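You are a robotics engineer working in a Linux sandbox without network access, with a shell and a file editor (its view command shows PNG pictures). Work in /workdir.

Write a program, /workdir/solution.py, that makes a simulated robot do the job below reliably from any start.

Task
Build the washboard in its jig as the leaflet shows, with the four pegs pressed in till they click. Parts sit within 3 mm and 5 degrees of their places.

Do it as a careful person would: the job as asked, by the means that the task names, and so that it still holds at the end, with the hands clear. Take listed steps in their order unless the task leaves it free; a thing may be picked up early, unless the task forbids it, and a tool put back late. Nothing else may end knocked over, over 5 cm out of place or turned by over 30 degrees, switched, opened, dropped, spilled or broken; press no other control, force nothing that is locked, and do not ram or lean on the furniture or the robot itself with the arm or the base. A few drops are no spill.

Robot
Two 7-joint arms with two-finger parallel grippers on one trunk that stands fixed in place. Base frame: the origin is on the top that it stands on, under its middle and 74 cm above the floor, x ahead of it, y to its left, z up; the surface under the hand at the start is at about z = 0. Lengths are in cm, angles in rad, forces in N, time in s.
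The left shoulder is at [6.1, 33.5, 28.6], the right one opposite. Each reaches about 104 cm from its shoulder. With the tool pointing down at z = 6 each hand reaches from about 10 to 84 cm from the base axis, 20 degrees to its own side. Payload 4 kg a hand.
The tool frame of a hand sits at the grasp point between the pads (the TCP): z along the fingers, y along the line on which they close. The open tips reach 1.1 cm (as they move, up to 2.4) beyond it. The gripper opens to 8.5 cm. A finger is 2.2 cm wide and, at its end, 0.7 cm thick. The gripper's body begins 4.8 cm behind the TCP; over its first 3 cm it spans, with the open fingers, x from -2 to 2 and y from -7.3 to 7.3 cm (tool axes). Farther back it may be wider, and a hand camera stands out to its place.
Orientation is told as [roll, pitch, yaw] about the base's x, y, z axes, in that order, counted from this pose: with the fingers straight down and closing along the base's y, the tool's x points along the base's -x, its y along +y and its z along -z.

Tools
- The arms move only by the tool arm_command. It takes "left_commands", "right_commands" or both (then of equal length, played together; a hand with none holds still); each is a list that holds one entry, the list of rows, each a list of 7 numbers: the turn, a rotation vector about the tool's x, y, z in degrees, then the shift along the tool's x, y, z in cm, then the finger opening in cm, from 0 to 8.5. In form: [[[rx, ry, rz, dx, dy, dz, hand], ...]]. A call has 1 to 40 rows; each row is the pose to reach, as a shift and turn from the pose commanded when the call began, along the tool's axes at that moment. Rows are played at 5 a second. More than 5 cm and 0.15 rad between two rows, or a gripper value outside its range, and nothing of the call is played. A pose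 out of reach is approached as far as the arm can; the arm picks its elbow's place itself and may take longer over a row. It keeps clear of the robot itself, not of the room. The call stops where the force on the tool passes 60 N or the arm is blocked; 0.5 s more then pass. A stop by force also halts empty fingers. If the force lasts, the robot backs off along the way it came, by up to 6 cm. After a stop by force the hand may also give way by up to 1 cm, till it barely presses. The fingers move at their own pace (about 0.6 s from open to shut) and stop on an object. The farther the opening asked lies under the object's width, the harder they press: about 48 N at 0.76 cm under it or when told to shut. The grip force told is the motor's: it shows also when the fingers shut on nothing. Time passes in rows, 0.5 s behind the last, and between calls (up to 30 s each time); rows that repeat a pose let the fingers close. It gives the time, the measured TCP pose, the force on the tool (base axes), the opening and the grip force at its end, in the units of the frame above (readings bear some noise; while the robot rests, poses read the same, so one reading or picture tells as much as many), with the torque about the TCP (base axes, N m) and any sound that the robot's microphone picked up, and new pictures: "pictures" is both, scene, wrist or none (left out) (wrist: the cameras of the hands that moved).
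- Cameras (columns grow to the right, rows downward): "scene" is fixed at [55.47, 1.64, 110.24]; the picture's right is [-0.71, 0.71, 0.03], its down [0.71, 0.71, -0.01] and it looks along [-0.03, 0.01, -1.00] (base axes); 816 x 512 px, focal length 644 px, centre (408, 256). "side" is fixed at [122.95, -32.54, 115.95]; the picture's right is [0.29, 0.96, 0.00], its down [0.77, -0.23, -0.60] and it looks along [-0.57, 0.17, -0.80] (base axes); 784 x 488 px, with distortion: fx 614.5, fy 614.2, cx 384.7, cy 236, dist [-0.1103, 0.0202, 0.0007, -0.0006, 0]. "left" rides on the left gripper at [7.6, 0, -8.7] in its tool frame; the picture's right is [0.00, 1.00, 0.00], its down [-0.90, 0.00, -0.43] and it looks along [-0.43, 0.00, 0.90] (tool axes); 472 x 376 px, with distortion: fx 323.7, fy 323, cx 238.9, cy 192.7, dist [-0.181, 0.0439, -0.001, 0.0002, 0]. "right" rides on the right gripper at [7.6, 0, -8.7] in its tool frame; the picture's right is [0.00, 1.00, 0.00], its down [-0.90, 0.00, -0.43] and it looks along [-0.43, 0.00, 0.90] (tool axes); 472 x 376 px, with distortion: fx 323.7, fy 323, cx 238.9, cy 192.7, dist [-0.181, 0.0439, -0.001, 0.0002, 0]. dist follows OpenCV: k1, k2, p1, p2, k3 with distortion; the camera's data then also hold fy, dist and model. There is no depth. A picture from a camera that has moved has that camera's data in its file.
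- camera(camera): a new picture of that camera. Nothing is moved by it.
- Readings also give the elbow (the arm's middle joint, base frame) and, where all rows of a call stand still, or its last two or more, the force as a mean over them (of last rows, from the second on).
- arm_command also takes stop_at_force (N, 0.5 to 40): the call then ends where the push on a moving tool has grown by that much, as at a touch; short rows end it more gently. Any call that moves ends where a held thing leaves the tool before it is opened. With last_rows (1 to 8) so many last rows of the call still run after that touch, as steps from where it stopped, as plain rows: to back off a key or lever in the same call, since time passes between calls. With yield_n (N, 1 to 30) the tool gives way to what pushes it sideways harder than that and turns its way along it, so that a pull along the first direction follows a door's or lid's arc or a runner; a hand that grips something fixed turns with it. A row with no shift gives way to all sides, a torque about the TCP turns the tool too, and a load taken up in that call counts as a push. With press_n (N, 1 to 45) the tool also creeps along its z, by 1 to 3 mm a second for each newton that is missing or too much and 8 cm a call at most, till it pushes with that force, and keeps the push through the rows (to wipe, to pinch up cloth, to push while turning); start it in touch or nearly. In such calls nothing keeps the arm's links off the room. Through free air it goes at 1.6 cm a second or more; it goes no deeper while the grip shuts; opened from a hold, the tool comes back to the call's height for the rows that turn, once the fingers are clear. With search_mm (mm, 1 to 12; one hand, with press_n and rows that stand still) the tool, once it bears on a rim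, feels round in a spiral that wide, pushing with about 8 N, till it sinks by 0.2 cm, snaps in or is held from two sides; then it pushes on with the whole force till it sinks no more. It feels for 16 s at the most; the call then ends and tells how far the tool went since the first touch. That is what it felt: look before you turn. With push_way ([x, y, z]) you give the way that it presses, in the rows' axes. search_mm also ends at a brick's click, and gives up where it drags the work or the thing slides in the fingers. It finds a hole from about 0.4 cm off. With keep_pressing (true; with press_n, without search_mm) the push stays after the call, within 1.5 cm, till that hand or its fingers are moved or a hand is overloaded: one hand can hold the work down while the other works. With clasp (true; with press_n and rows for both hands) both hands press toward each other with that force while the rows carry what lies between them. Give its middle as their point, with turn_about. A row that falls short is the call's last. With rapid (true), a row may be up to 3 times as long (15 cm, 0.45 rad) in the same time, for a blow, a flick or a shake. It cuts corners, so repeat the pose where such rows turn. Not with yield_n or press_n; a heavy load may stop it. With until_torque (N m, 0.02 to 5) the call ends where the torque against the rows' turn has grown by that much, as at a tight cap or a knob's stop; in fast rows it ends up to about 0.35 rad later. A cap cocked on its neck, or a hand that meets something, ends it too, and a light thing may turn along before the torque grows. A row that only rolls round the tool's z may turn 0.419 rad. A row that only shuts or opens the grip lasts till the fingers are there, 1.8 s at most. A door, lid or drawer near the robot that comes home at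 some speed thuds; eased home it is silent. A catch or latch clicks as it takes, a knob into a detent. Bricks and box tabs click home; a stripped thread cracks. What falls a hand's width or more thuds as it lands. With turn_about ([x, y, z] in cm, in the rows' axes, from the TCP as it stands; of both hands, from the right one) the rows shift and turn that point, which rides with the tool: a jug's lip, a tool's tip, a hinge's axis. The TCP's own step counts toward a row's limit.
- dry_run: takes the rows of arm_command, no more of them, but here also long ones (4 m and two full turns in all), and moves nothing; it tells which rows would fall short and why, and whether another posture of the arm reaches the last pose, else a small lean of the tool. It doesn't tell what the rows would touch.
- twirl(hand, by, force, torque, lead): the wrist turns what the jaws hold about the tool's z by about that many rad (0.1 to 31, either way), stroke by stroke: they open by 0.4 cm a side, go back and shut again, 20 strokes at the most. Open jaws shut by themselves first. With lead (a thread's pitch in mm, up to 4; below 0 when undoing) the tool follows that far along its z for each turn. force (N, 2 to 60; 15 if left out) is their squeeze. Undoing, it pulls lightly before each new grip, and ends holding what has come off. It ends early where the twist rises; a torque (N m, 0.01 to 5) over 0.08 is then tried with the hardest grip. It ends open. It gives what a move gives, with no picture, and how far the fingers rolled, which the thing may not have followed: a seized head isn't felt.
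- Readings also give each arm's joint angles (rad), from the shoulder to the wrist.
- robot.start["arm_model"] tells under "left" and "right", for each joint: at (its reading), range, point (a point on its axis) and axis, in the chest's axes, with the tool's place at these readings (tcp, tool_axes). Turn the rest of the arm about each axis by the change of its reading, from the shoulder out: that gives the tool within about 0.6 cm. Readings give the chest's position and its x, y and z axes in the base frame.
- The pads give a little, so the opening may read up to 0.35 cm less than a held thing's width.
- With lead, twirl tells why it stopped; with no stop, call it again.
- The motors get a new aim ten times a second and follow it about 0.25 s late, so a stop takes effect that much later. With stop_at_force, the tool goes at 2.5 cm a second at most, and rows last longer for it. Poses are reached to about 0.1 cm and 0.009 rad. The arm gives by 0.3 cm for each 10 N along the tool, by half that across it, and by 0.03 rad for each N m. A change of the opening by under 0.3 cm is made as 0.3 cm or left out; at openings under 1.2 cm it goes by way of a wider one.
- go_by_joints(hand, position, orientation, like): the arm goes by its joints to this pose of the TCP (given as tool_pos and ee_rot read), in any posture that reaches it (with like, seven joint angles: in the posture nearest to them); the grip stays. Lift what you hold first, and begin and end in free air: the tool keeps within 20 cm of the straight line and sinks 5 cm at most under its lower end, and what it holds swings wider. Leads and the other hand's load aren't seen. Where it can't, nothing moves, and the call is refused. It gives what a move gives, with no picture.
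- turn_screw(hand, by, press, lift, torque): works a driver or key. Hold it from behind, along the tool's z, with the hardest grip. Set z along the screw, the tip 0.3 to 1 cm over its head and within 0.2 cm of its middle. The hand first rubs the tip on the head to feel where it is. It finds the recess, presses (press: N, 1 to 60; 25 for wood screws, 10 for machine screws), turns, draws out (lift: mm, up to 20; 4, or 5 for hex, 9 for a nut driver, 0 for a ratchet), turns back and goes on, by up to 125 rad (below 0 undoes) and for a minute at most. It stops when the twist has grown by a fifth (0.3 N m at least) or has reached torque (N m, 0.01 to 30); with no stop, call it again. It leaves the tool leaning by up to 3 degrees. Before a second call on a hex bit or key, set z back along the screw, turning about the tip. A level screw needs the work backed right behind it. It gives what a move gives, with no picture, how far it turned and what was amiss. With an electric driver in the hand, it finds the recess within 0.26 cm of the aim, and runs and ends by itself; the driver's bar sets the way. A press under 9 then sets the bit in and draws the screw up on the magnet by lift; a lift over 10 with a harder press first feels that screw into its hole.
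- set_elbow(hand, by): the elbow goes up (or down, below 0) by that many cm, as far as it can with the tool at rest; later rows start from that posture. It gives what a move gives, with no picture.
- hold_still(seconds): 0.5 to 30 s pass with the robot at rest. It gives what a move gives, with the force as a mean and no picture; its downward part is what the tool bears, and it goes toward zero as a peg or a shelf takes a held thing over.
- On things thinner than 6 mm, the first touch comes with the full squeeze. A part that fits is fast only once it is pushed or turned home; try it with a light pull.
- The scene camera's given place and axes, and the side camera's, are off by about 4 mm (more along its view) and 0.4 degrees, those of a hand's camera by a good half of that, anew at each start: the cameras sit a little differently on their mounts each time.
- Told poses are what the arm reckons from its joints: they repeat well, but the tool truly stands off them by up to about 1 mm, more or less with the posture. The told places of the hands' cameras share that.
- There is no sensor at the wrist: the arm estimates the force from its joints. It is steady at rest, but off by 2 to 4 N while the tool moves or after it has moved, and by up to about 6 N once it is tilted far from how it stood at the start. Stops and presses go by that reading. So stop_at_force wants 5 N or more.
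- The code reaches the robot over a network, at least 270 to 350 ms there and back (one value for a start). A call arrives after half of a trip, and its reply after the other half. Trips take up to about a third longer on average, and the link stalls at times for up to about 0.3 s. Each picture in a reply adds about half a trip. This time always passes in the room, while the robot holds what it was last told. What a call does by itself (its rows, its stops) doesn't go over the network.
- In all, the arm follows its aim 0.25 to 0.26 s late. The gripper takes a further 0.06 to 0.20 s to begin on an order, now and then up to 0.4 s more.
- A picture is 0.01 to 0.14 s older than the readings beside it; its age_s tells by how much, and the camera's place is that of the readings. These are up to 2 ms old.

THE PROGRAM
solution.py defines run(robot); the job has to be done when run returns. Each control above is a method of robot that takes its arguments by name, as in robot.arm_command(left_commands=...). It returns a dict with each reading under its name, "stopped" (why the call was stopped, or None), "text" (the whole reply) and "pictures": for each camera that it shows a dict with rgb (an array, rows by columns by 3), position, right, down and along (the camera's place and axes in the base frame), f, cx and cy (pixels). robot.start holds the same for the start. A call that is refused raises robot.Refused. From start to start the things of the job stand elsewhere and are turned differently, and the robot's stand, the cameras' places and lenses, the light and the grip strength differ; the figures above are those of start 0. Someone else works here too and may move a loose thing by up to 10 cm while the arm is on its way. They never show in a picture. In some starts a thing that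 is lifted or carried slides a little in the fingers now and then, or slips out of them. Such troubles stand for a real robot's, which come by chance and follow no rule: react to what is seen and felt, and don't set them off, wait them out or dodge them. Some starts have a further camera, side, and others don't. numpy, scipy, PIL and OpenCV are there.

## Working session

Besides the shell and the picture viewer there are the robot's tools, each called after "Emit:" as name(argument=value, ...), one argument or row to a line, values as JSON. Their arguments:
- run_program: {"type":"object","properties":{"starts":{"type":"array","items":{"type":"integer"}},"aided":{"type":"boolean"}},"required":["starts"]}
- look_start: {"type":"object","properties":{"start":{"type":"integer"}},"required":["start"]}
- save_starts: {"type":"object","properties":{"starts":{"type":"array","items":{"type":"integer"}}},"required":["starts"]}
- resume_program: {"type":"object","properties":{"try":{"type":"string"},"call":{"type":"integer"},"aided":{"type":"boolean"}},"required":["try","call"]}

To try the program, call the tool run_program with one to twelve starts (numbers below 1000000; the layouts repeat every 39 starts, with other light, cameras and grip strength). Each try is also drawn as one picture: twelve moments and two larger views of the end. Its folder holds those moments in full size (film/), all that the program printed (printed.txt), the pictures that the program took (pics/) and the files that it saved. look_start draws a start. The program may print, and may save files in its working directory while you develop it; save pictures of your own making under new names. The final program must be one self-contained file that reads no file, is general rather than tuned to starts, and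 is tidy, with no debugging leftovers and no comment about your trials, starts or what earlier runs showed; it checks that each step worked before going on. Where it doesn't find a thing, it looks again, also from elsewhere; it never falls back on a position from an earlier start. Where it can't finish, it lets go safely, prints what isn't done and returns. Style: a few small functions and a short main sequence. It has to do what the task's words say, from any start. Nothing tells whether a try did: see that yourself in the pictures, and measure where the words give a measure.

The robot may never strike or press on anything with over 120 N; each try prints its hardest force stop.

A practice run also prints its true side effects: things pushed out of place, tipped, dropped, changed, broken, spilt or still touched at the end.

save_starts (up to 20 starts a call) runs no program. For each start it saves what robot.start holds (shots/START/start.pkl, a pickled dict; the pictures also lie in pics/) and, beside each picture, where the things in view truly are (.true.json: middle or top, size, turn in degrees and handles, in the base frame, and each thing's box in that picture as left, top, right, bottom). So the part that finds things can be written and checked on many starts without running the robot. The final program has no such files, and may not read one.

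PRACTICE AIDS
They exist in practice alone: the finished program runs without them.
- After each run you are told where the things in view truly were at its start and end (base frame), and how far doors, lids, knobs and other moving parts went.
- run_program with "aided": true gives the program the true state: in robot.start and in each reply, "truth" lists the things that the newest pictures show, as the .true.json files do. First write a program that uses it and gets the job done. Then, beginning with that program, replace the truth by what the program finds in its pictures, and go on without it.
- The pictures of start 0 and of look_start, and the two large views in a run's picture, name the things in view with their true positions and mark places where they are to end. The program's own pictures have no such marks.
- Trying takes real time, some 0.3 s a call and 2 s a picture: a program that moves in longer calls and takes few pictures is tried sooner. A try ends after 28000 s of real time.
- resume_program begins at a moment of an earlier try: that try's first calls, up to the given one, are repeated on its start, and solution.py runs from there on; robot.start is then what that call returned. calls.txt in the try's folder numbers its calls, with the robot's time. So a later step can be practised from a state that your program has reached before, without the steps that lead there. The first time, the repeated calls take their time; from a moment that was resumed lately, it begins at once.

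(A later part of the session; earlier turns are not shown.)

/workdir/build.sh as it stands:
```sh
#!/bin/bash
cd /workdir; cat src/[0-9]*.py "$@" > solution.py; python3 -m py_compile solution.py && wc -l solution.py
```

Emit:
resume_program(
  try="039_start190",
  call=414,
)

```text
start 190: the program ran to its end; ended at 1434 s after 350 calls; force stops 0; side effects: none; picture: runs/041_start190/film.png
truly, at the start (base frame, cm): washboard jig middle [41.7, -5.0, 1.0], turned 135.0 degrees; washboard leg middle [55.8, 8.5, 1.8], turned 131.0 degrees; washboard leg middle [48.6, 6.3, 1.8], turned -41.0 degrees; washboard rail middle [74.5, -19.2, 9.4], turned 135.0 degrees; washboard rail middle [69.9, -23.7, 9.4], turned 135.0 degrees; washboard rail middle [65.4, -28.2, 9.4], turned 135.0 degrees; washboard rail middle [60.9, -32.7, 9.4], turned 135.0 degrees; head board middle [23.5, 22.1, 7.3], turned 135.0 degrees; ribbed panel middle [17.7, 16.3, 7.3], turned 135.0 degrees; peg middle [69.6, -14.4, 2.2], turned 135.0 degrees; peg middle [67.6, -10.3, 1.0], turned -49.0 degrees; peg middle [62.3, -37.9, 1.0], turned -102.0 degrees; peg middle [56.1, -27.9, 2.2], turned 135.0 degrees; washboard leaflet middle [21.3, -17.5, 13.3], turned 138.0 degrees; rail board middle [65.4, -23.7, 1.5], turned 135.0 degrees; leg board middle [53.3, 6.4, 0.4], turned 131.0 degrees
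truly, at the end (base frame, cm): washboard jig middle [41.7, -5.0, 1.0], turned 135.0 degrees; washboard leg middle [41.8, -5.0, 2.0], turned 135.0 degrees; washboard leg middle [41.8, -5.1, 17.0], turned 135.0 degrees; washboard rail middle [34.4, 2.4, 9.5], turned 135.0 degrees; washboard rail middle [43.9, -7.2, 9.5], turned -45.0 degrees; washboard rail middle [47.4, -10.7, 9.5], turned 135.0 degrees; washboard rail middle [52.5, -15.8, 9.5], turned 135.0 degrees; head board middle [49.9, -13.3, 9.5], turned 135.0 degrees; ribbed panel middle [39.1, -2.5, 9.5], turned 135.0 degrees; peg middle [47.4, -10.7, 18.0], turned -85.0 degrees; peg middle [43.9, -7.2, 18.0], turned 81.0 degrees; peg middle [34.4, 2.4, 18.0], turned 151.0 degrees; peg middle [52.5, -15.8, 18.0], turned -4.0 degrees; washboard leaflet middle [21.3, -17.5, 13.3], turned 138.0 degrees
the peg has moved
the washboard is built
```

```bash
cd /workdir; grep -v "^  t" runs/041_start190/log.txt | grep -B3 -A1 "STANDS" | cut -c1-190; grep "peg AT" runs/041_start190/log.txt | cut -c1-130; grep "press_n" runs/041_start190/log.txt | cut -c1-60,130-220
```

```text
    fit#19 peg INHAND  views [23] sup 0.69 -> [52.70 -15.86 18.66 | -0.3 0.2 135.2] delta [-0.00 0.00 0.01 | -0.0 -0.0 -0.0]
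    LOWER peg to 0.00 True heights [0.01]
    fit#20 peg  views [24, 25] sup 0.84 -> [52.60 -15.88 18.62 | 0.0 -0.0 135.1] delta [-0.06 -0.01 0.01 | -0.0 -0.0 0.0]
    STANDS True [52.55 -15.84 18.61 | -0.0 0.0 135.1]
== checkpoint 509 ['peg']
--
    fit#27 peg INHAND  views [35] sup 0.73 -> [47.51 -10.70 18.55 | -0.2 0.1 150.1] delta [-0.00 0.00 0.01 | -0.0 0.0 -0.0]
    LOWER peg to 0.00 True heights [-0.05]
    fit#28 peg  views [36, 37] sup 0.78 -> [47.44 -10.74 18.56 | 0.0 -0.0 135.1] delta [-0.02 0.01 -0.05 | -0.0 -0.0 -0.0]
    STANDS True [47.44 -10.71 18.61 | -0.0 0.0 135.1]
== checkpoint 551 ['peg']
--
    fit#54 peg INHAND  views [74] sup 0.66 -> [43.94 -7.25 18.62 | -0.4 -0.6 -120.1] delta [-0.00 -0.00 0.00 | -0.0 0.1 -0.0]
    LOWER peg to 0.00 True heights [-0.04]
    fit#55 peg  views [75, 76] sup 0.71 -> [43.90 -7.28 18.65 | -0.0 -0.0 134.8] delta [-0.04 0.04 0.04 | -0.0 0.0 0.0]
    STANDS True [43.90 -7.22 18.61 | -0.0 0.0 134.8]
== checkpoint 682 ['peg']
--
    fit#63 peg INHAND  views [90] sup 0.79 -> [34.50 2.40 18.65 | 0.1 -0.5 -30.2] delta [0.00 -0.00 0.01 | -0.0 -0.1 0.0]
    LOWER peg to 0.00 True heights [0.]
    fit#64 peg  views [91, 92] sup 0.83 -> [34.51 2.32 18.67 | 0.0 -0.0 134.7] delta [-0.07 -0.01 0.06 | -0.0 -0.0 0.0]
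    STANDS True [34.45 2.36 18.61 | -0.0 0.0 134.7]
== checkpoint 749 ['peg']
    fit#13 peg AT [ 56.15 -28.09   2.9 ] axis [0. 0. 1.] views [14, 15, 16] sup 0.88 -> [56.13 -27.94 2.20 | -0.0 0.0 -85.6] delta
    fit#21 peg AT [ 69.81 -14.43   2.9 ] axis [ 0. -0.  1.] views [26, 27, 28] sup 0.84 -> [69.68 -14.38 2.20 | 0.0 0.0 -2.7] delt
    fit#29 peg AT [ 68.15 -10.76   0.8 ] axis [ 0.66 -0.75 -0.  ] views [38, 39, 40] sup 0.58 -> [67.65 -10.33 0.94 | 38.2 84.0 -3
    fit#30 peg AT [ 68.15 -10.76   0.8 ] axis [ 0.66 -0.75 -0.  ] views [38, 39, 40, 41, 42, 43] sup 0.59 -> [67.67 -10.32 0.94 | 
    fit#34 peg AT [53.74  5.78  1.77] axis [ 0.65 -0.76  0.  ] views [47, 48, 49] sup 0.82 -> [53.08 5.87 1.72 | 38.7 83.8 -38.7] 
    fit#48 peg AT [58.15 -3.09  1.7 ] axis [ 1.   -0.06 -0.  ] views [64, 65, 66] sup 0.80 -> [57.96 -2.83 1.72 | 2.7 90.0 -2.7] d
    fit#56 peg AT [ 62.15 -38.43   0.8 ] axis [-0.21 -0.98  0.  ] views [77, 78, 79] sup 0.53 -> [62.36 -37.94 0.94 | 78.0 63.2 -7
    fit#57 peg AT [ 62.15 -38.43   0.8 ] axis [-0.2  -0.98  0.  ] views [77, 78, 79, 80, 81, 82] sup 0.56 -> [62.36 -37.95 0.94 | 
  t888 r n10 [52.79 -15.66 21.53 | lean 0.2 -0.7 yaw 150.0] 02] gap 0.00/32 q3=0.2 q7=-0.8 {'press_n': 20} heard: snap
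  t972 r n10 [47.63 -10.58 21.53 | lean 0.5 -0.7 yaw 90.3] e-0.04] gap 0.00/32 q3=0.1 q7=-2.0 {'press_n': 20} heard: snap
  t1273 l n10 [44.06 -7.35 21.53 | lean -0.4 -0.4 yaw 60.1] 21] gap 0.00/32 q3=0.2 q7=1.4 {'press_n': 20} heard: snap
  t1423 r n10 [34.62 2.61 21.53 | lean 0.8 -0.5 yaw 149.9] e.01] gap 0.00/32 q3=-0.4 q7=-1.6 {'press_n': 20} heard: snap
```

```bash
cd /workdir && rm -rf src_good4 && cp -r src src_good4 && ./build.sh dev/log.py && python -c "import ast;ast.parse(open('solution.py').read())"
```

```text
2143 solution.py
```

Emit:
run_program(
  starts=[211,212,213,214,215,216,217,218,219,220,221,222],
)

```text
start 211: the program ran to its end; ended at 1450 s after 746 calls; force stops 0; side effects: none; picture: runs/042_start211/film.png
truly, at the start (base frame, cm): washboard jig middle [46.0, -3.0, 1.0], turned 90.0 degrees; washboard leg middle [65.7, 0.3, 1.8], turned -80.0 degrees; washboard leg middle [57.0, -3.1, 1.8], turned 90.0 degrees; washboard rail middle [59.1, -36.2, 9.4], turned 90.0 degrees; washboard rail middle [52.7, -36.2, 9.4], turned 90.0 degrees; washboard rail middle [46.3, -36.2, 9.4], turned 90.0 degrees; washboard rail middle [39.9, -36.2, 9.4], turned 90.0 degrees; head board middle [51.9, 28.4, 7.3], turned 83.0 degrees; ribbed panel middle [43.8, 29.5, 7.3], turned 83.0 degrees; peg middle [59.1, -29.4, 2.2], turned 90.0 degrees; peg middle [51.9, -25.1, 0.9], turned 28.0 degrees; peg middle [37.5, -23.4, 1.0], turned -127.0 degrees; peg middle [39.9, -29.4, 2.2], turned 90.0 degrees; washboard leaflet middle [23.5, 6.1, 13.3], turned 100.0 degrees; rail board middle [49.5, -33.0, 1.5], turned 90.0 degrees; leg board middle [60.3, -3.1, 0.4], turned 90.0 degrees
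truly, at the end (base frame, cm): washboard jig middle [46.0, -3.0, 1.0], turned 90.0 degrees; washboard leg middle [45.9, -3.0, 17.0], turned 90.0 degrees; washboard leg middle [45.9, -3.0, 2.0], turned 90.0 degrees; washboard rail middle [45.9, -11.0, 9.5], turned 90.0 degrees; washboard rail middle [45.9, -18.2, 9.5], turned 90.0 degrees; washboard rail middle [45.9, -6.0, 9.5], turned -90.0 degrees; washboard rail middle [45.9, 7.5, 9.5], turned -90.0 degrees; head board middle [45.9, -14.6, 9.5], turned 90.0 degrees; ribbed panel middle [45.9, 0.7, 9.5], turned 90.0 degrees; peg middle [45.9, -11.0, 18.0], turned 42.0 degrees; peg middle [45.9, -6.0, 18.0], turned 125.0 degrees; peg middle [45.9, 7.5, 18.0], turned 18.0 degrees; peg middle [45.9, -18.2, 18.0], turned 48.0 degrees; rail board middle [49.4, -33.0, 1.5], turned 90.0 degrees; panel board middle [47.7, 29.0, 1.6], turned 83.0 degrees
the peg has moved
the washboard is built

start 212: the program ran to its end; ended at 1765 s after 867 calls; force stops 0; side effects: none; picture: runs/042_start212/film.png
truly, at the start (base frame, cm): washboard jig middle [46.0, -3.0, 1.0], turned 90.0 degrees; washboard leg middle [65.3, -4.1, 1.8], turned 87.0 degrees; washboard leg middle [58.7, -3.8, 1.8], turned 87.0 degrees; washboard rail middle [59.1, -36.2, 9.4], turned 90.0 degrees; washboard rail middle [52.7, -36.2, 9.4], turned 90.0 degrees; washboard rail middle [46.3, -36.2, 9.4], turned 90.0 degrees; washboard rail middle [39.9, -36.2, 9.4], turned 90.0 degrees; head board middle [52.2, 29.0, 7.3], turned 90.0 degrees; ribbed panel middle [44.0, 29.0, 7.3], turned 90.0 degrees; peg middle [61.0, -31.8, 1.8], turned 105.0 degrees; peg middle [54.1, -25.3, 1.2], turned 101.0 degrees; peg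 middle [44.7, -41.1, 1.0], turned 76.0 degrees; peg middle [39.9, -29.4, 2.2], turned 90.0 degrees; rail board middle [49.5, -33.0, 1.5], turned 90.0 degrees; washboard leaflet middle [22.0, 3.4, 13.3], turned 89.0 degrees; leg board middle [62.0, -4.0, 0.4], turned 87.0 degrees
truly, at the end (base frame, cm): washboard jig middle [46.0, -3.0, 1.0], turned 90.0 degrees; washboard leg middle [45.9, -3.0, 17.0], turned 90.0 degrees; washboard leg middle [45.9, -3.0, 2.0], turned 90.0 degrees; washboard rail middle [45.9, -11.0, 9.5], turned 90.0 degrees; washboard rail middle [45.9, -18.2, 9.5], turned -90.0 degrees; washboard rail middle [45.9, -6.0, 9.5], turned -90.0 degrees; washboard rail middle [45.9, 7.5, 9.5], turned -90.0 degrees; head board middle [45.9, -14.6, 9.5], turned 90.0 degrees; ribbed panel middle [45.9, 0.7, 9.5], turned 90.0 degrees; peg middle [45.9, 7.5, 18.0], turned 120.0 degrees; peg middle [45.9, -6.0, 18.0], turned 55.0 degrees; peg middle [45.9, -11.0, 18.0], turned 21.0 degrees; peg middle [45.9, -18.2, 18.0], turned -157.0 degrees; rail board middle [49.5, -33.0, 1.5], turned 90.0 degrees; panel board middle [48.0, 29.0, 1.6], turned 90.0 degrees
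the leg slipped out of the hand
the leg slipped out of the hand
the washboard is built

start 213: the program ran to its end; ended at 1572 s after 795 calls; force stops 0; side effects: none; picture: runs/042_start213/film.png
truly, at the start (base frame, cm): washboard jig middle [46.0, -3.0, 1.0], turned 90.0 degrees; washboard leg middle [63.7, -3.8, 1.8], turned 97.0 degrees; washboard leg middle [57.2, -4.6, 1.8], turned 97.0 degrees; washboard rail middle [59.1, -36.2, 9.4], turned 90.0 degrees; washboard rail middle [52.7, -36.2, 9.4], turned 90.0 degrees; washboard rail middle [46.3, -36.2, 9.4], turned 90.0 degrees; washboard rail middle [39.9, -36.2, 9.4], turned 90.0 degrees; head board middle [52.3, 28.6, 7.3], turned 89.0 degrees; ribbed panel middle [44.1, 28.8, 7.3], turned 89.0 degrees; peg middle [53.7, -32.6, 1.8], turned -128.0 degrees; peg middle [60.2, -40.2, 1.0], turned -45.0 degrees; peg middle [46.3, -42.2, 1.2], turned -69.0 degrees; peg middle [39.9, -29.4, 2.2], turned 90.0 degrees; washboard leaflet middle [21.0, 2.3, 13.3], turned 87.0 degrees; leg board middle [60.5, -4.2, 0.4], turned 97.0 degrees; rail board middle [49.5, -33.0, 1.5], turned 90.0 degrees
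truly, at the end (base frame, cm): washboard jig middle [46.0, -3.0, 1.0], turned 90.0 degrees; washboard leg middle [46.1, -2.9, 17.0], turned 90.0 degrees; washboard leg middle [46.1, -2.9, 2.0], turned 90.0 degrees; washboard rail middle [46.0, -18.1, 9.5], turned -90.0 degrees; washboard rail middle [46.1, -10.9, 9.5], turned -90.0 degrees; washboard rail middle [46.1, -5.9, 9.5], turned -90.0 degrees; washboard rail middle [46.1, 7.6, 9.5], turned 89.0 degrees; head board middle [46.1, -14.5, 9.5], turned -90.0 degrees; ribbed panel middle [46.2, 0.8, 9.5], turned 90.0 degrees; peg middle [46.1, 7.6, 18.0], turned -68.0 degrees; peg middle [46.1, -10.9, 18.0], turned 110.0 degrees; peg middle [46.1, -5.9, 18.0], turned -39.0 degrees; peg middle [46.0, -18.1, 18.0], turned -66.0 degrees; rail board middle [49.5, -33.0, 1.5], turned 90.0 degrees; panel board middle [48.2, 28.7, 1.6], turned 89.0 degrees
the peg is not where it was
the peg is not where it was
the washboard is built

start 214: the program ran to its end; ended at 1784 s after 877 calls; force stops 0; side effects: none; picture: runs/042_start214/film.png
truly, at the start (base frame, cm): washboard jig middle [46.0, -3.0, 1.0], turned 90.0 degrees; washboard leg middle [64.0, 0.0, 1.8], turned 92.0 degrees; washboard leg middle [57.4, -0.2, 1.8], turned 92.0 degrees; washboard rail middle [59.1, -35.2, 9.4], turned 92.0 degrees; washboard rail middle [52.7, -35.4, 9.4], turned 92.0 degrees; washboard rail middle [46.3, -35.6, 9.4], turned 92.0 degrees; washboard rail middle [39.9, -35.7, 9.4], turned 92.0 degrees; head board middle [52.2, 29.0, 7.3], turned 90.0 degrees; ribbed panel middle [44.0, 29.0, 7.3], turned 90.0 degrees; peg middle [58.9, -28.4, 2.2], turned 92.0 degrees; peg middle [52.3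, -30.9, 1.8], turned -52.0 degrees; peg middle [36.3, -36.4, 1.0], turned 120.0 degrees; peg middle [39.7, -28.9, 2.2], turned 92.0 degrees; washboard leaflet middle [22.1, -6.2, 13.3], turned 97.0 degrees; rail board middle [49.4, -32.3, 1.5], turned 92.0 degrees; leg board middle [60.7, -0.1, 0.4], turned 92.0 degrees
truly, at the end (base frame, cm): washboard jig middle [46.0, -3.0, 1.0], turned 90.0 degrees; washboard leg middle [45.9, -2.9, 17.0], turned 90.0 degrees; washboard leg middle [45.9, -2.9, 2.0], turned 90.0 degrees; washboard rail middle [45.9, -10.9, 9.5], turned 90.0 degrees; washboard rail middle [45.9, -18.1, 9.5], turned -90.0 degrees; washboard rail middle [46.0, -5.9, 9.5], turned -90.0 degrees; washboard rail middle [45.9, 7.7, 9.5], turned -90.0 degrees; head board middle [45.9, -14.4, 9.5], turned -90.0 degrees; ribbed panel middle [46.0, 1.0, 9.5], turned 90.0 degrees; peg middle [45.9, -10.9, 18.0], turned -176.0 degrees; peg middle [45.9, -18.1, 18.0], turned -86.0 degrees; peg middle [45.9, 7.7, 18.0], turned -47.0 degrees; peg middle [46.0, -5.9, 18.0], turned -167.0 degrees; rail board middle [49.7, -32.1, 1.5], turned 91.0 degrees; panel board middle [48.0, 29.0, 1.6], turned 90.0 degrees
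the peg has moved
the peg did not come up with the hand
the peg did not come up with the hand
the washboard is built

start 215: the program ran to its end; ended at 1541 s after 774 calls; force stops 0; side effects: none; picture: runs/042_start215/film.png
truly, at the start (base frame, cm): washboard jig middle [44.2, -4.0, 1.0], turned 97.0 degrees; washboard leg middle [67.4, 1.3, 1.6], turned -91.0 degrees; washboard leg middle [57.3, -4.6, 1.8], turned 95.0 degrees; washboard rail middle [59.0, -35.0, 9.4], turned 93.0 degrees; washboard rail middle [52.6, -35.3, 9.4], turned 93.0 degrees; washboard rail middle [46.2, -35.6, 9.4], turned 93.0 degrees; washboard rail middle [39.8, -35.9, 9.4], turned 93.0 degrees; head board middle [52.2, 29.0, 7.3], turned 90.0 degrees; ribbed panel middle [44.0, 29.0, 7.3], turned 90.0 degrees; peg middle [57.1, -30.1, 1.8], turned -154.0 degrees; peg middle [62.4, -29.0, 1.0], turned 78.0 degrees; peg middle [44.2, -41.4, 1.0], turned 76.0 degrees; peg middle [39.5, -29.1, 2.2], turned 93.0 degrees; rail board middle [49.2, -32.2, 1.5], turned 93.0 degrees; washboard leaflet middle [21.8, -1.9, 13.3], turned 96.0 degrees; leg board middle [60.6, -4.3, 0.4], turned 95.0 degrees
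truly, at the end (base frame, cm): washboard jig middle [44.2, -4.0, 1.0], turned 97.0 degrees; washboard leg middle [44.1, -4.1, 17.0], turned 97.0 degrees; washboard leg middle [44.1, -4.1, 2.0], turned 97.0 degrees; washboard rail middle [46.0, -19.2, 9.5], turned 97.0 degrees; washboard rail middle [45.1, -12.0, 9.5], turned 97.0 degrees; washboard rail middle [44.5, -7.0, 9.5], turned -83.0 degrees; washboard rail middle [42.8, 6.3, 9.5], turned -83.0 degrees; head board middle [45.5, -15.6, 9.5], turned 97.0 degrees; ribbed panel middle [43.7, -0.4, 9.5], turned -83.0 degrees; peg middle [42.8, 6.3, 18.0], turned -85.0 degrees; peg middle [44.5, -7.0, 18.0], turned 35.0 degrees; peg middle [45.1, -12.0, 18.0], turned -121.0 degrees; peg middle [46.0, -19.2, 18.0], turned 142.0 degrees; rail board middle [49.2, -32.2, 1.5], turned 93.0 degrees; panel board middle [48.0, 29.0, 1.6], turned 90.0 degrees
the peg is not where it was
the washboard is built

start 216: the program ran to its end; ended at 1571 s after 800 calls; force stops 0; side effects: none; picture: runs/042_start216/film.png
truly, at the start (base frame, cm): washboard jig middle [46.0, -3.0, 1.0], turned 90.0 degrees; washboard leg middle [65.2, -2.4, 1.8], turned 94.0 degrees; washboard leg middle [58.6, -2.8, 1.8], turned 94.0 degrees; washboard rail middle [59.1, -36.2, 9.4], turned 90.0 degrees; washboard rail middle [52.7, -36.2, 9.4], turned 90.0 degrees; washboard rail middle [46.3, -36.2, 9.4], turned 90.0 degrees; washboard rail middle [39.9, -36.2, 9.4], turned 90.0 degrees; head board middle [52.5, 29.0, 7.3], turned 94.0 degrees; ribbed panel middle [44.3, 28.4, 7.3], turned 94.0 degrees; peg middle [58.7, -31.9, 1.8], turned 150.0 degrees; peg middle [57.0, -27.4, 1.8], turned 19.0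 degrees; peg middle [40.7, -40.8, 1.0], turned -6.0 degrees; peg middle [39.9, -29.4, 2.2], turned 90.0 degrees; rail board middle [49.5, -33.0, 1.5], turned 90.0 degrees; washboard leaflet middle [22.0, 4.6, 13.3], turned 97.0 degrees; leg board middle [61.9, -2.6, 0.4], turned 94.0 degrees
truly, at the end (base frame, cm): washboard jig middle [46.0, -3.0, 1.0], turned 90.0 degrees; washboard leg middle [46.1, -3.1, 17.0], turned 90.0 degrees; washboard leg middle [46.1, -3.1, 2.0], turned 90.0 degrees; washboard rail middle [46.1, -18.3, 9.5], turned -90.0 degrees; washboard rail middle [46.1, -11.1, 9.5], turned -90.0 degrees; washboard rail middle [46.1, -6.1, 9.5], turned 90.0 degrees; washboard rail middle [46.0, 7.4, 9.5], turned -90.0 degrees; head board middle [46.0, -14.7, 9.5], turned -90.0 degrees; ribbed panel middle [46.0, 0.7, 9.5], turned 90.0 degrees; peg middle [46.1, -6.1, 18.0], turned 16.0 degrees; peg middle [46.0, 7.4, 18.0], turned -70.0 degrees; peg middle [46.1, -11.1, 18.0], turned 87.0 degrees; peg middle [46.1, -18.3, 18.0], turned -87.0 degrees; rail board middle [49.5, -33.0, 1.5], turned 90.0 degrees; panel board middle [48.2, 28.7, 1.6], turned 94.0 degrees
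the rail did not come up with the hand
the leg slipped out of the hand
the washboard is built

start 217: the program ran to its end; ended at 1152 s after 587 calls; force stops 0; side effects: none; picture: runs/042_start217/film.png
truly, at the start (base frame, cm): washboard jig middle [46.0, -3.0, 1.0], turned 90.0 degrees; washboard leg middle [66.4, 4.9, 1.4], turned -91.0 degrees; washboard leg middle [60.7, -2.0, 1.8], turned -89.0 degrees; washboard rail middle [59.1, -36.2, 9.4], turned 90.0 degrees; washboard rail middle [52.7, -36.2, 9.4], turned 90.0 degrees; washboard rail middle [46.3, -36.2, 9.4], turned 90.0 degrees; washboard rail middle [39.9, -36.2, 9.4], turned 90.0 degrees; head board middle [52.2, 29.0, 7.3], turned 90.0 degrees; ribbed panel middle [44.0, 29.0, 7.3], turned 90.0 degrees; peg middle [59.1, -29.4, 2.2], turned 90.0 degrees; peg middle [55.6, -26.9, 1.8], turned -4.0 degrees; peg middle [50.7, -24.6, 0.9], turned 64.0 degrees; peg middle [39.9, -29.4, 2.2], turned 90.0 degrees; rail board middle [49.5, -33.0, 1.5], turned 90.0 degrees; washboard leaflet middle [21.5, -4.8, 13.3], turned 85.0 degrees; leg board middle [58.8, 0.4, 0.4], turned 91.0 degrees
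truly, at the end (base frame, cm): washboard jig middle [46.0, -3.0, 1.0], turned 90.0 degrees; washboard leg middle [66.4, 4.9, 1.4], turned -91.0 degrees; washboard leg middle [46.0, -2.9, 2.0], turned 90.0 degrees; washboard rail middle [46.0, -10.8, 9.5], turned -90.0 degrees; washboard rail middle [45.9, -18.1, 9.5], turned -90.0 degrees; washboard rail middle [49.6, 1.4, 3.7], turned 0.0 degrees; washboard rail middle [39.9, -36.2, 9.4], turned 90.0 degrees; head board middle [52.2, 29.0, 7.3], turned 90.0 degrees; ribbed panel middle [44.0, 29.0, 7.3], turned 90.0 degrees; peg middle [59.1, -29.4, 2.2], turned 90.0 degrees; peg middle [55.6, -27.4, 1.8], turned -90.0 degrees; peg middle [50.7, -24.6, 0.9], turned 64.0 degrees; peg middle [39.9, -29.4, 2.2], turned 90.0 degrees; rail board middle [49.5, -33.0, 1.5], turned 90.0 degrees; panel board middle [48.0, 29.0, 1.6], turned 90.0 degrees
the rail slipped out of the hand
the rail slipped out of the hand
there is no rail that a hand can take to its place
there is no rail that a hand can take to its place
there is no rail that a hand can take to its place
there is no rail that a hand can take to its place
there is no rail that a hand can take to its place
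there is no rail that a hand can take to its place
not in place: 1 x leg, 2 x rail, 1 x head board, 1 x ribbed panel, 4 x peg

start 218: the program ran to its end; ended at 1445 s after 742 calls; force stops 0; side effects: none; picture: runs/042_start218/film.png
truly, at the start (base frame, cm): washboard jig middle [41.0, 2.0, 1.0], turned 90.0 degrees; washboard leg middle [60.2, -0.3, 1.8], turned 93.0 degrees; washboard leg middle [54.6, -0.9, 1.8], turned -90.0 degrees; washboard rail middle [54.1, -31.2, 9.4], turned 90.0 degrees; washboard rail middle [47.7, -31.2, 9.4], turned 90.0 degrees; washboard rail middle [41.3, -31.2, 9.4], turned 90.0 degrees; washboard rail middle [34.9, -31.2, 9.4], turned 90.0 degrees; head board middle [47.4, 33.5, 7.3], turned 82.0 degrees; ribbed panel middle [39.3, 34.5, 7.3], turned 82.0 degrees; peg middle [50.5, -24.4, 1.8], turned 21.0 degrees; peg middle [57.8, -24.3, 1.0], turned -5.0 degrees; peg middle [45.1, -34.9, 1.7], turned 8.0 degrees; peg middle [34.9, -24.4, 2.2], turned 90.0 degrees; rail board middle [44.5, -28.0, 1.5], turned 90.0 degrees; leg board middle [56.9, -0.5, 0.4], turned 93.0 degrees; panel board middle [43.2, 34.0, 1.6], turned 82.0 degrees
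truly, at the end (base frame, cm): washboard jig middle [41.0, 2.0, 1.0], turned 90.0 degrees; washboard leg middle [41.1, 2.0, 17.0], turned 90.0 degrees; washboard leg middle [41.1, 2.0, 2.0], turned 90.0 degrees; washboard rail middle [41.0, -13.2, 9.5], turned -90.0 degrees; washboard rail middle [41.1, -6.0, 9.5], turned -90.0 degrees; washboard rail middle [41.1, -1.0, 9.5], turned 90.0 degrees; washboard rail middle [41.1, 12.5, 9.5], turned -90.0 degrees; head board middle [41.1, -9.6, 9.5], turned 90.0 degrees; ribbed panel middle [41.2, 5.8, 9.5], turned -90.0 degrees; peg middle [41.1, -1.0, 18.0], turned 94.0 degrees; peg middle [41.1, 12.6, 18.0], turned -60.0 degrees; peg middle [41.1, -6.0, 18.0], turned 155.0 degrees; peg middle [41.0, -13.2, 18.0], turned -44.0 degrees; panel board middle [43.3, 34.0, 1.6], turned 83.0 degrees; rail board middle [44.5, -28.0, 1.5], turned 90.0 degrees
the peg has moved
the washboard is built

start 219: the program ran to its end; ended at 1400 s after 726 calls; force stops 0; side effects: none; picture: runs/042_start219/film.png
truly, at the start (base frame, cm): washboard jig middle [42.7, -4.9, 1.0], turned 90.0 degrees; washboard leg middle [65.3, -1.5, 1.8], turned 85.0 degrees; washboard leg middle [58.8, -0.8, 1.8], turned 85.0 degrees; washboard rail middle [59.1, -36.2, 9.4], turned 90.0 degrees; washboard rail middle [52.7, -36.2, 9.4], turned 90.0 degrees; washboard rail middle [46.3, -36.2, 9.4], turned 90.0 degrees; washboard rail middle [39.9, -36.2, 9.4], turned 90.0 degrees; head board middle [52.1, 29.4, 7.3], turned 91.0 degrees; ribbed panel middle [43.9, 29.3, 7.3], turned 91.0 degrees; peg middle [55.2, -31.0, 1.8], turned 32.0 degrees; peg middle [62.9, -27.8, 1.0], turned -19.0 degrees; peg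 middle [46.7, -41.6, 1.0], turned 129.0 degrees; peg middle [39.9, -29.4, 2.2], turned 90.0 degrees; rail board middle [49.5, -33.0, 1.5], turned 90.0 degrees; washboard leaflet middle [21.4, -0.2, 13.3], turned 97.0 degrees; leg board middle [62.0, -1.1, 0.4], turned 85.0 degrees
truly, at the end (base frame, cm): washboard jig middle [42.7, -4.9, 1.0], turned 90.0 degrees; washboard leg middle [42.7, -4.9, 17.0], turned 91.0 degrees; washboard leg middle [42.7, -5.0, 2.0], turned 90.0 degrees; washboard rail middle [42.8, -20.1, 9.5], turned -90.0 degrees; washboard rail middle [42.8, -13.0, 9.5], turned -89.0 degrees; washboard rail middle [42.8, -8.0, 9.5], turned 91.0 degrees; washboard rail middle [42.6, 5.6, 9.5], turned -90.0 degrees; head board middle [42.8, -16.6, 9.5], turned -90.0 degrees; ribbed panel middle [42.7, -1.1, 9.5], turned 91.0 degrees; peg middle [42.8, -8.0, 18.0], turned 152.0 degrees; peg middle [42.6, 5.6, 18.0], turned -59.0 degrees; peg middle [42.8, -20.1, 18.0], turned 92.0 degrees; peg middle [42.8, -13.0, 18.0], turned 104.0 degrees; rail board middle [49.5, -33.0, 1.5], turned 90.0 degrees; panel board middle [47.9, 29.3, 1.6], turned 91.0 degrees
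the washboard is built

start 220: the program ran to its end; ended at 1111 s after 601 calls; force stops 0; side effects: none; picture: runs/042_start220/film.png
truly, at the start (base frame, cm): washboard jig middle [41.7, -5.0, 1.0], turned 135.0 degrees; washboard leg middle [45.8, 18.7, 1.8], turned -41.0 degrees; washboard leg middle [49.3, 6.5, 1.8], turned 138.0 degrees; washboard rail middle [74.5, -19.2, 9.4], turned 135.0 degrees; washboard rail middle [69.9, -23.7, 9.4], turned 135.0 degrees; washboard rail middle [65.4, -28.2, 9.4], turned 135.0 degrees; washboard rail middle [60.9, -32.7, 9.4], turned 135.0 degrees; head board middle [22.9, 22.5, 7.3], turned 138.0 degrees; ribbed panel middle [17.3, 16.5, 7.3], turned 138.0 degrees; peg middle [68.5, -17.6, 1.8], turned -136.0 degrees; peg middle [61.4, -13.5, 0.9], turned 107.0 degrees; peg middle [68.3, -33.3, 1.0], turned 57.0 degrees; peg middle [56.1, -27.9, 2.2], turned 135.0 degrees; leg board middle [51.5, 8.9, 0.4], turned 138.0 degrees; washboard leaflet middle [23.1, -19.7, 13.3], turned 143.0 degrees; panel board middle [20.0, 19.4, 1.6], turned 138.0 degrees
truly, at the end (base frame, cm): washboard jig middle [41.7, -4.9, 1.0], turned 135.0 degrees; washboard leg middle [41.7, -4.8, 17.0], turned 135.0 degrees; washboard leg middle [41.7, -4.8, 2.0], turned 135.0 degrees; washboard rail middle [34.3, 2.7, 9.5], turned 135.0 degrees; washboard rail middle [43.8, -6.9, 9.5], turned -45.0 degrees; washboard rail middle [47.3, -10.4, 9.5], turned 135.0 degrees; washboard rail middle [52.5, -15.6, 9.5], turned 135.0 degrees; head board middle [49.9, -12.9, 9.5], turned 135.0 degrees; ribbed panel middle [39.1, -2.0, 9.5], turned -45.0 degrees; peg middle [43.9, -6.9, 18.0], turned 138.0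 degrees; peg middle [34.3, 2.7, 18.0], turned 28.0 degrees; peg middle [47.3, -10.4, 18.0], turned -63.0 degrees; peg middle [52.5, -15.6, 18.0], turned 97.0 degrees; washboard leaflet middle [23.1, -19.7, 13.3], turned 143.0 degrees
the washboard is built

start 221: the program ran to its end; ended at 1446 s after 712 calls; force stops 0; side effects: none; picture: runs/042_start221/film.png
truly, at the start (base frame, cm): washboard jig middle [46.0, -3.0, 1.0], turned 90.0 degrees; washboard leg middle [66.2, -3.0, 1.8], turned -81.0 degrees; washboard leg middle [57.2, -3.0, 1.8], turned 90.0 degrees; washboard rail middle [58.8, -36.7, 9.4], turned 89.0 degrees; washboard rail middle [52.4, -36.7, 9.4], turned 89.0 degrees; washboard rail middle [46.0, -36.6, 9.4], turned 89.0 degrees; washboard rail middle [39.6, -36.5, 9.4], turned 89.0 degrees; head board middle [52.8, 28.8, 7.3], turned 86.0 degrees; ribbed panel middle [44.6, 29.3, 7.3], turned 86.0 degrees; peg middle [55.0, -30.6, 1.8], turned -95.0 degrees; peg middle [55.2, -25.3, 0.9], turned 88.0 degrees; peg middle [35.7, -32.5, 1.0], turned 104.0 degrees; peg middle [39.7, -29.7, 2.2], turned 89.0 degrees; rail board middle [49.3, -33.4, 1.5], turned 89.0 degrees; washboard leaflet middle [20.9, 1.8, 13.3], turned 103.0 degrees; leg board middle [60.5, -3.0, 0.4], turned 90.0 degrees
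truly, at the end (base frame, cm): washboard jig middle [46.0, -3.0, 1.0], turned 90.0 degrees; washboard leg middle [46.0, -2.9, 17.0], turned 90.0 degrees; washboard leg middle [45.9, -2.9, 2.0], turned 90.0 degrees; washboard rail middle [46.0, -10.9, 9.5], turned -90.0 degrees; washboard rail middle [46.0, -18.1, 9.5], turned -90.0 degrees; washboard rail middle [46.0, -5.8, 9.5], turned -90.0 degrees; washboard rail middle [46.0, 7.7, 9.5], turned -90.0 degrees; head board middle [45.9, -14.5, 9.5], turned 90.0 degrees; ribbed panel middle [46.0, 0.9, 9.5], turned -90.0 degrees; peg middle [46.0, -10.9, 18.0], turned 90.0 degrees; peg middle [46.0, -5.8, 18.0], turned -126.0 degrees; peg middle [46.0, 7.7, 18.0], turned 81.0 degrees; peg middle [46.0, -18.1, 18.0], turned 127.0 degrees; rail board middle [49.3, -33.4, 1.5], turned 89.0 degrees; panel board middle [48.5, 29.1, 1.6], turned 86.0 degrees
the washboard is built

start 222: the program ran to its end; ended at 1420 s after 700 calls; force stops 0; side effects: none; picture: runs/042_start222/film.png
truly, at the start (base frame, cm): washboard jig middle [46.0, -3.0, 1.0], turned 90.0 degrees; washboard leg middle [63.8, 7.5, 1.8], turned 92.0 degrees; washboard leg middle [56.5, 1.0, 1.8], turned 90.0 degrees; washboard rail middle [59.1, -36.2, 9.4], turned 90.0 degrees; washboard rail middle [52.7, -36.2, 9.4], turned 90.0 degrees; washboard rail middle [46.3, -36.2, 9.4], turned 90.0 degrees; washboard rail middle [39.9, -36.2, 9.4], turned 90.0 degrees; head board middle [52.2, 29.0, 7.3], turned 90.0 degrees; ribbed panel middle [44.0, 29.0, 7.3], turned 90.0 degrees; peg middle [56.4, -32.1, 1.8], turned 161.0 degrees; peg middle [62.7, -32.2, 1.0], turned 49.0 degrees; peg middle [37.9, -22.3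, 1.0], turned 30.0 degrees; peg middle [39.9, -29.4, 2.2], turned 90.0 degrees; washboard leaflet middle [20.8, 2.1, 13.3], turned 85.0 degrees; rail board middle [49.5, -33.0, 1.5], turned 90.0 degrees; leg board middle [59.3, -3.4, 0.4], turned 87.0 degrees
truly, at the end (base frame, cm): washboard jig middle [46.0, -3.0, 1.0], turned 90.0 degrees; washboard leg middle [46.1, -3.0, 2.0], turned 90.0 degrees; washboard leg middle [46.1, -2.9, 17.0], turned 90.0 degrees; washboard rail middle [46.1, -11.0, 9.5], turned -90.0 degrees; washboard rail middle [46.1, -18.1, 9.5], turned 90.0 degrees; washboard rail middle [46.1, -6.0, 9.5], turned 90.0 degrees; washboard rail middle [46.1, 7.6, 9.5], turned -90.0 degrees; head board middle [46.1, -14.6, 9.5], turned 90.0 degrees; ribbed panel middle [46.2, 0.8, 9.5], turned -90.0 degrees; peg middle [46.1, 7.6, 18.0], turned -4.0 degrees; peg middle [46.1, -10.9, 18.0], turned 88.0 degrees; peg middle [46.1, -6.0, 18.0], turned -57.0 degrees; peg middle [46.1, -18.2, 18.0], turned -54.0 degrees; rail board middle [49.5, -33.0, 1.5], turned 90.0 degrees; panel board middle [48.0, 29.0, 1.6], turned 90.0 degrees
the washboard is built
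```

```bash
cd /workdir; grep -v "^  t" runs/042_start217/log.txt | grep -v "fit#.*\(jig\|tray\|leaflet\|board\|panel\)" | cut -c1-200 | sed -n '30,140p'
```

```text
    fit#9 leg INHAND  views [21] sup 1.00 -> [45.88 -2.84 2.02 | -0.2 -0.1 89.9] delta [-0.01 -0.00 0.02 | 0.0 0.2 0.0]
    LOWER leg to 0.00 True heights [0.07 0.03]
    fit#10 leg  views [22, 23] sup 0.98 -> [45.87 -2.86 2.02 | -0.0 0.0 89.9] delta [0.07 0.02 0.02 | -0.0 0.1 -0.2]
== checkpoint 84 ['leg']
#### put_in rail
    fit#11 rail BEST views [24, 25] sup 0.81 -> [52.81 -36.09 9.40 | 0.2 -0.1 90.2] delta [0.06 -0.04 -0.00 | 0.2 -0.2 -1.5]
    PICK rail right slant 0 w3.6 [52.81 -36.09 9.40 | 0.2 -0.1 90.2] [52.82 -36.11 14.53 | lean 0.2 0.0 yaw 90.2]
    fit#12 rail  views [26] sup 0.79 -> [52.80 -36.11 9.40 | 0.2 -0.1 90.0] delta [-0.02 -0.02 0.00 | -0.0 0.0 -0.2]
    fit#13 rail INHAND  views [27] sup 0.85 -> [52.89 -36.09 9.38 | 0.6 0.1 89.7] delta [-0.01 -0.00 -0.00 | 0.5 -0.0 -0.0]
    fit#14 rail INHAND  views [28] sup 0.73 -> [52.90 -36.10 13.42 | 0.4 0.4 89.7] delta [-0.02 0.00 0.00 | 0.1 0.2 0.0]
    fit#15 leg  views [29, 30] sup 0.88 -> [45.95 -2.82 1.99 | 0.0 -0.0 90.0] delta [0.04 -0.08 0.00 | -0.0 0.0 0.1]
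    fit#16 rail INHAND  views [31] sup 0.85 -> [41.79 -17.91 16.40 | 0.0 0.1 -90.4] delta [-0.02 0.00 0.02 | -0.1 0.1 -0.0]
    fit#17 rail INHAND  views [32] sup 0.78 -> [45.90 -17.90 13.90 | 0.0 0.1 -89.8] delta [-0.02 -0.00 0.01 | -0.0 0.0 0.0]
    settled miss [ 0.01  0.03 -0.02  0.01  0.03 -0.02] feet [ 45.95 -18.     3.22  45.95 -18.     3.22]
    fit#18 rail INHAND  views [33] sup 0.70 -> [45.85 -17.93 10.85 | -0.2 -0.4 -89.8] delta [0.01 0.00 0.00 | -0.1 -0.2 0.0]
    LOWER rail to 1.40 True heights [1.35]
    fit#19 rail INHAND  views [34] sup 0.78 -> [45.87 -17.92 9.54 | -0.1 -0.2 -89.8] delta [-0.01 -0.00 -0.00 | -0.1 0.2 0.0]
    LOWER rail to 0.00 True heights [0.01]
    fit#20 rail  views [35, 36] sup 0.84 -> [45.92 -18.01 9.46 | -0.1 -0.1 89.9] delta [0.01 0.02 -0.04 | -0.1 0.0 -0.0]
== checkpoint 124 ['rail']
#### put_in rail
    fit#21 rail BEST views [37, 38] sup 0.84 -> [59.20 -36.13 9.40 | 0.1 -0.1 90.2] delta [0.02 -0.03 -0.00 | 0.3 -0.0 0.1]
    PICK rail right slant 0 w3.6 [59.20 -36.13 9.40 | 0.1 -0.1 90.2] [59.20 -36.14 14.54 | lean 0.1 0.0 yaw 90.2]
    fit#22 rail  views [39] sup 0.89 -> [59.21 -36.14 9.40 | 0.1 -0.1 90.2] delta [0.01 -0.01 0.00 | -0.0 0.0 -0.0]
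    fit#23 rail INHAND  views [40] sup 0.93 -> [59.28 -36.14 9.41 | 0.5 0.3 90.1] delta [-0.03 -0.00 0.00 | 0.4 0.0 0.0]
    fit#24 rail INHAND  views [41] sup 0.91 -> [59.30 -36.14 13.38 | 0.6 0.3 90.2] delta [-0.01 0.00 0.01 | 0.0 -0.1 0.0]
    fit#25 leg  views [42, 43] sup 0.88 -> [45.96 -2.81 1.99 | 0.0 -0.0 89.9] delta [0.02 -0.02 -0.00 | -0.0 -0.0 -0.1]
    fit#26 rail INHAND  views [44] sup 0.78 -> [41.93 -10.68 16.41 | -0.2 -0.1 -89.9] delta [-0.03 0.00 0.02 | -0.0 -0.0 0.0]
    fit#27 rail INHAND  views [45] sup 0.83 -> [45.94 -10.77 13.88 | -0.3 -0.0 -89.9] delta [-0.00 -0.00 0.01 | -0.1 -0.0 0.0]
    settled miss [ 0.02 -0.   -0.03  0.02 -0.   -0.03] feet [ 45.97 -10.81   3.21  45.97 -10.81   3.21]
    fit#28 rail INHAND  views [46] sup 0.63 -> [45.87 -10.82 10.83 | 0.2 -0.1 -90.1] delta [-0.01 -0.00 0.01 | -0.0 -0.1 -0.0]
    LOWER rail to 1.40 True heights [1.31]
    fit#29 rail INHAND  views [47] sup 0.73 -> [45.93 -10.78 9.54 | 0.3 0.0 -90.1] delta [-0.00 -0.00 -0.01 | -0.0 0.2 -0.0]
    LOWER rail to 0.00 True heights [0.04]
    fit#30 rail  views [48, 49] sup 0.77 -> [45.96 -10.80 9.47 | -0.1 -0.1 89.4] delta [0.01 -0.01 -0.02 | -0.1 0.0 -0.5]
== checkpoint 166 ['rail']
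#### put_in rail
    fit#31 rail BEST views [50, 51] sup 0.85 -> [46.40 -36.11 9.40 | 0.1 -0.2 90.1] delta [0.04 -0.04 -0.00 | 0.1 -0.1 -0.9]
    PICK rail right slant 0 w3.6 [46.40 -36.11 9.40 | 0.1 -0.2 90.1] [46.40 -36.13 14.53 | lean 0.2 -0.0 yaw 90.1]
    fit#32 rail  views [52] sup 0.82 -> [46.43 -36.11 9.40 | 0.1 -0.2 90.0] delta [0.03 0.00 0.00 | -0.0 -0.0 -0.1]
    fit#33 rail INHAND  views [53] sup 0.75 -> [46.50 -36.10 9.39 | 0.5 0.1 89.9] delta [-0.02 -0.01 -0.00 | 0.4 -0.0 -0.0]
    fit#34 rail INHAND  views [54] sup 0.81 -> [46.45 -36.11 13.48 | 0.5 0.4 90.0] delta [-0.03 0.00 0.01 | 0.1 0.2 0.0]
the rail slipped out of the hand
== checkpoint 188 ['rail']
#### survey
    fit#36 leg  views [55, 56, 57, 58, 59, 60, 61, 62, 63, 64] sup 0.99 -> [66.37 5.01 1.43 | -14.0 14.2 -89.6] delta [0.04 -0.05 0.03 | -0.1 -0.1 0.1]
    fit#37 leg  views [55, 56, 57, 58, 59, 60, 61, 62, 63, 64] sup 0.87 -> [45.97 -2.86 1.99 | 0.0 -0.0 90.0] delta [-0.06 0.07 0.00 | 0.0 -0.0 0.0]
    fit#41 rail  views [55, 56, 57, 58, 59, 60, 61, 62, 63, 64] sup 0.65 -> [45.98 -17.97 9.49 | -0.0 -0.0 91.4] delta [0.03 0.03 -0.00 | -0.0 0.0 1.5]
    fit#42 rail  views [55, 56, 57, 58, 59, 60, 61, 62, 63, 64] sup 0.77 -> [46.00 -10.75 9.49 | -0.0 -0.0 89.8] delta [0.03 0.05 0.00 | -0.0 0.0 0.3]
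    fit#43 rail  views [55, 56, 57, 58, 59, 60, 61, 62, 63, 64] sup 0.76 -> [39.98 -36.11 9.40 | -0.0 -0.0 90.5] delta [0.01 0.03 0.00 | -0.1 0.1 1.1]
  FOUND rail fallen [49.49 -39.15 2.00 | 0.8 126.0 126.6] axis [0.02 1.   0.  ] score/odds [(2.57, 2.57)]
  mount [ 0.21  0.09  0.62 -1.9   2.37 -1.84]
  mount [-0.34  0.04  0.05 -1.4   2.63 -1.57]
== checkpoint 224 ['rail']
#### put_in rail
    fit#48 rail BEST views [68, 69, 70] sup 0.67 -> [49.38 -39.18 2.02 | 1.6 126.1 127.0] delta [0.11 0.02 -0.04 | -0.1 -0.1 0.6]
    HOLE 0.41
    HOLE -0.43
    WAYUP axis [-0.03 -1.   -0.01]
    PICK rail right slant 75 w3.6 [49.38 -39.18 2.02 | 90.4 -1.1 -1.1] [49.31 -42.06 3.39 | lean 15.4 -0.4 yaw -91.4]
    fit#49 rail  views [77] sup 0.91 -> [49.34 -39.18 2.02 | 90.4 -1.2 -1.2] delta [-0.03 0.00 0.00 | 0.0 -0.0 -0.1]
    fit#50 rail INHAND  views [78] sup 0.43 -> [49.27 -39.08 2.10 | 90.7 -1.4 -1.3] delta [-0.03 -0.00 0.04 | 0.0 0.3 -0.1]
    fit#51 rail INHAND  views [79] sup 0.58 -> [49.28 -39.03 6.09 | 90.3 -1.5 -1.3] delta [0.02 -0.00 -0.05 | 0.0 -0.4 -0.1]
    SETDOWN rail [55.93 0.43 9.20 | -0.0 -0.0 -179.4]
the rail slipped out of the hand
== checkpoint 271 ['rail']
#### survey
    fit#53 leg  views [80, 81, 82, 83, 84, 85, 86, 87, 88, 89] sup 0.97 -> [66.35 4.99 1.47 | -14.1 14.3 -89.6] delta [0.02 -0.03 0.04 | -0.2 -0.1 -0.0]
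    fit#54 leg  views [80, 81, 82, 83, 84, 85, 86, 87, 88, 89] sup 0.90 -> [45.98 -2.86 1.99 | -0.0 -0.0 90.0] delta [-0.05 0.06 0.00 | 0.0 -0.0 -0.0]
    fit#58 rail  views [80, 81, 82, 83, 84, 85, 86, 87, 88, 89] sup 0.68 -> [45.96 -17.98 9.49 | -0.0 -0.0 90.9] delta [0.03 0.05 -0.00 | 0.0 -0.0 0.9]
    fit#59 rail  views [80, 81, 82, 83, 84, 85, 86, 87, 88, 89] sup 0.80 -> [46.01 -10.77 9.49 | -0.0 -0.0 89.3] delta [0.03 0.04 -0.00 | 0.0 0.0 -0.1]
    fit#60 rail  views [80, 81, 82, 83, 84, 85, 86, 87, 88, 89] sup 0.77 -> [39.98 -36.11 9.40 | -0.0 -0.1 89.7] delta [-0.01 -0.00 -0.00 | 0.0 -0.0 -0.8]
  FOUND rail  [39.97 -36.09 9.41 | -0.1 -0.0 -90.8] axis [0. 0. 1.] score/odds [(1.61, 1.61)]
  mount [ 0.21  0.09  0.62 -1.9   2.37 -1.84]
  mount [-0.34  0.04  0.05 -1.4   2.63 -1.57]
== checkpoint 310 ['rail']
#### put_in rail
    fit#65 rail BEST views [93, 94, 95] sup 0.89 -> [40.00 -36.14 9.40 | 0.1 -0.1 90.3] delta [-0.03 -0.02 -0.00 | 0.1 -0.1 0.5]
== checkpoint 317 ['rail']
    DRAG rail False [40.00 -36.14 9.40 | 0.1 -0.1 90.3] by [0. 0. 0.]
    fit#66 rail BEST views [96, 97, 98] sup 0.92 -> [39.88 -36.16 9.41 | 0.2 -0.1 -89.5] delta [0.07 -0.08 0.00 | 0.2 0.1 1.4]
== checkpoint 326 ['rail']
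    DRAG rail False [39.88 -36.16 9.41 | 0.2 -0.1 -89.5] by [0. 0. 0.]
there is no rail that a hand can take to its place
== checkpoint 331 ['rail']
#### survey
    fit#68 leg  views [99, 100, 101, 102, 103, 104, 105, 106, 107, 108] sup 0.98 -> [66.36 5.01 1.43 | -14.1 14.2 -89.7] delta [-0.02 0.02 -0.03 | 0.1 -0.0 -0.0]
    fit#69 leg  views [99, 100, 101, 102, 103, 104, 105, 106, 107, 108] sup 0.87 -> [45.97 -2.85 1.99 | -0.0 -0.0 90.0] delta [-0.05 0.08 -0.00 | -0.0 -0.0 -0.1]
    fit#73 rail  views [99, 100, 101, 102, 103, 104, 105, 106, 107, 108] sup 0.70 -> [45.96 -17.98 9.49 | -0.0 -0.0 90.9] delta [0.02 0.08 0.00 | 0.0 -0.0 0.8]
    fit#74 rail  views [99, 100, 101, 102, 103, 104, 105, 106, 107, 108] sup 0.79 -> [45.98 -10.74 9.49 | -0.0 -0.0 89.6] delta [0.04 0.09 0.00 | -0.0 0.0 0.1]
    fit#75 rail  views [99, 100, 101, 102, 103, 104, 105, 106, 107, 108] sup 0.69 -> [39.96 -36.09 9.40 | 0.0 -0.1 90.4] delta [0.05 0.04 0.00 | -0.1 0.0 0.2]
    fit#80 rail  views [99, 100, 101, 102, 103, 104, 105, 106, 107, 108] sup 0.69 -> [39.96 -36.11 9.41 | 0.1 -0.1 -89.1] delta [-0.05 0.08 -0.00 | -0.0 -0.1 0.4]
  mount [ 0.21  0.09  0.62 -1.9   2.37 -1.84]
  mount [-0.34  0.04  0.05 -1.4   2.63 -1.57]
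== checkpoint 362 ['rail']
#### put_in rail
    fit#81 rail BEST views [109, 110, 111] sup 0.79 -> [39.90 -36.08 9.40 | -0.1 -0.2 90.3] delta [0.01 0.06 0.00 | -0.1 0.1 -0.2]
== checkpoint 369 ['rail']
    DRAG rail False [39.90 -36.08 9.40 | -0.1 -0.2 90.3] by [0. 0. 0.]
    fit#82 rail BEST views [112, 113, 114] sup 0.86 -> [39.96 -36.06 9.40 | 0.0 0.0 -90.9] delta [-0.05 0.00 -0.00 | -0.2 0.1 -1.8]
== checkpoint 378 ['rail']
    DRAG rail False [39.96 -36.06 9.40 | 0.0 0.0 -90.9] by [0. 0. 0.]
there is no rail that a hand can take to its place
== checkpoint 383 ['rail']
#### survey
    fit#84 leg  views [115, 116, 117, 118, 119, 120, 121, 122, 123, 124] sup 0.98 -> [66.36 5.01 1.44 | -14.1 14.2 -89.7] delta [0.00 0.00 0.01 | -0.0 -0.0 0.0]
    fit#85 leg  views [115, 116, 117, 118, 119, 120, 121, 122, 123, 124] sup 0.90 -> [45.97 -2.84 1.99 | -0.0 -0.0 90.0] delta [-0.03 0.07 0.00 | 0.0 -0.0 -0.2]
    fit#89 rail  views [115, 116, 117, 118, 119, 120, 121, 122, 123, 124] sup 0.67 -> [45.99 -18.01 9.49 | -0.0 -0.0 91.1] delta [0.01 0.07 -0.00 | 0.0 -0.0 0.9]
    fit#90 rail  views [115, 116, 117, 118, 119, 120, 121, 122, 123, 124] sup 0.80 -> [46.01 -10.77 9.49 | -0.0 -0.0 89.7] delta [0.04 0.06 0.00 | -0.0 0.0 0.1]
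    fit#91 rail  views [115, 116, 117, 118, 119, 120, 121, 122, 123, 124] sup 0.69 -> [39.99 -36.10 9.40 | -0.1 -0.2 91.1] delta [-0.02 -0.08 -0.00 | 0.0 0.0 0.8]
    fit#96 rail  views [115, 116, 117, 118, 119, 120, 121, 122, 123, 124] sup 0.70 -> [39.99 -36.10 9.40 | 0.1 -0.1 -89.6] delta [0.03 0.02 -0.00 | 0.1 0.0 1.3]
```

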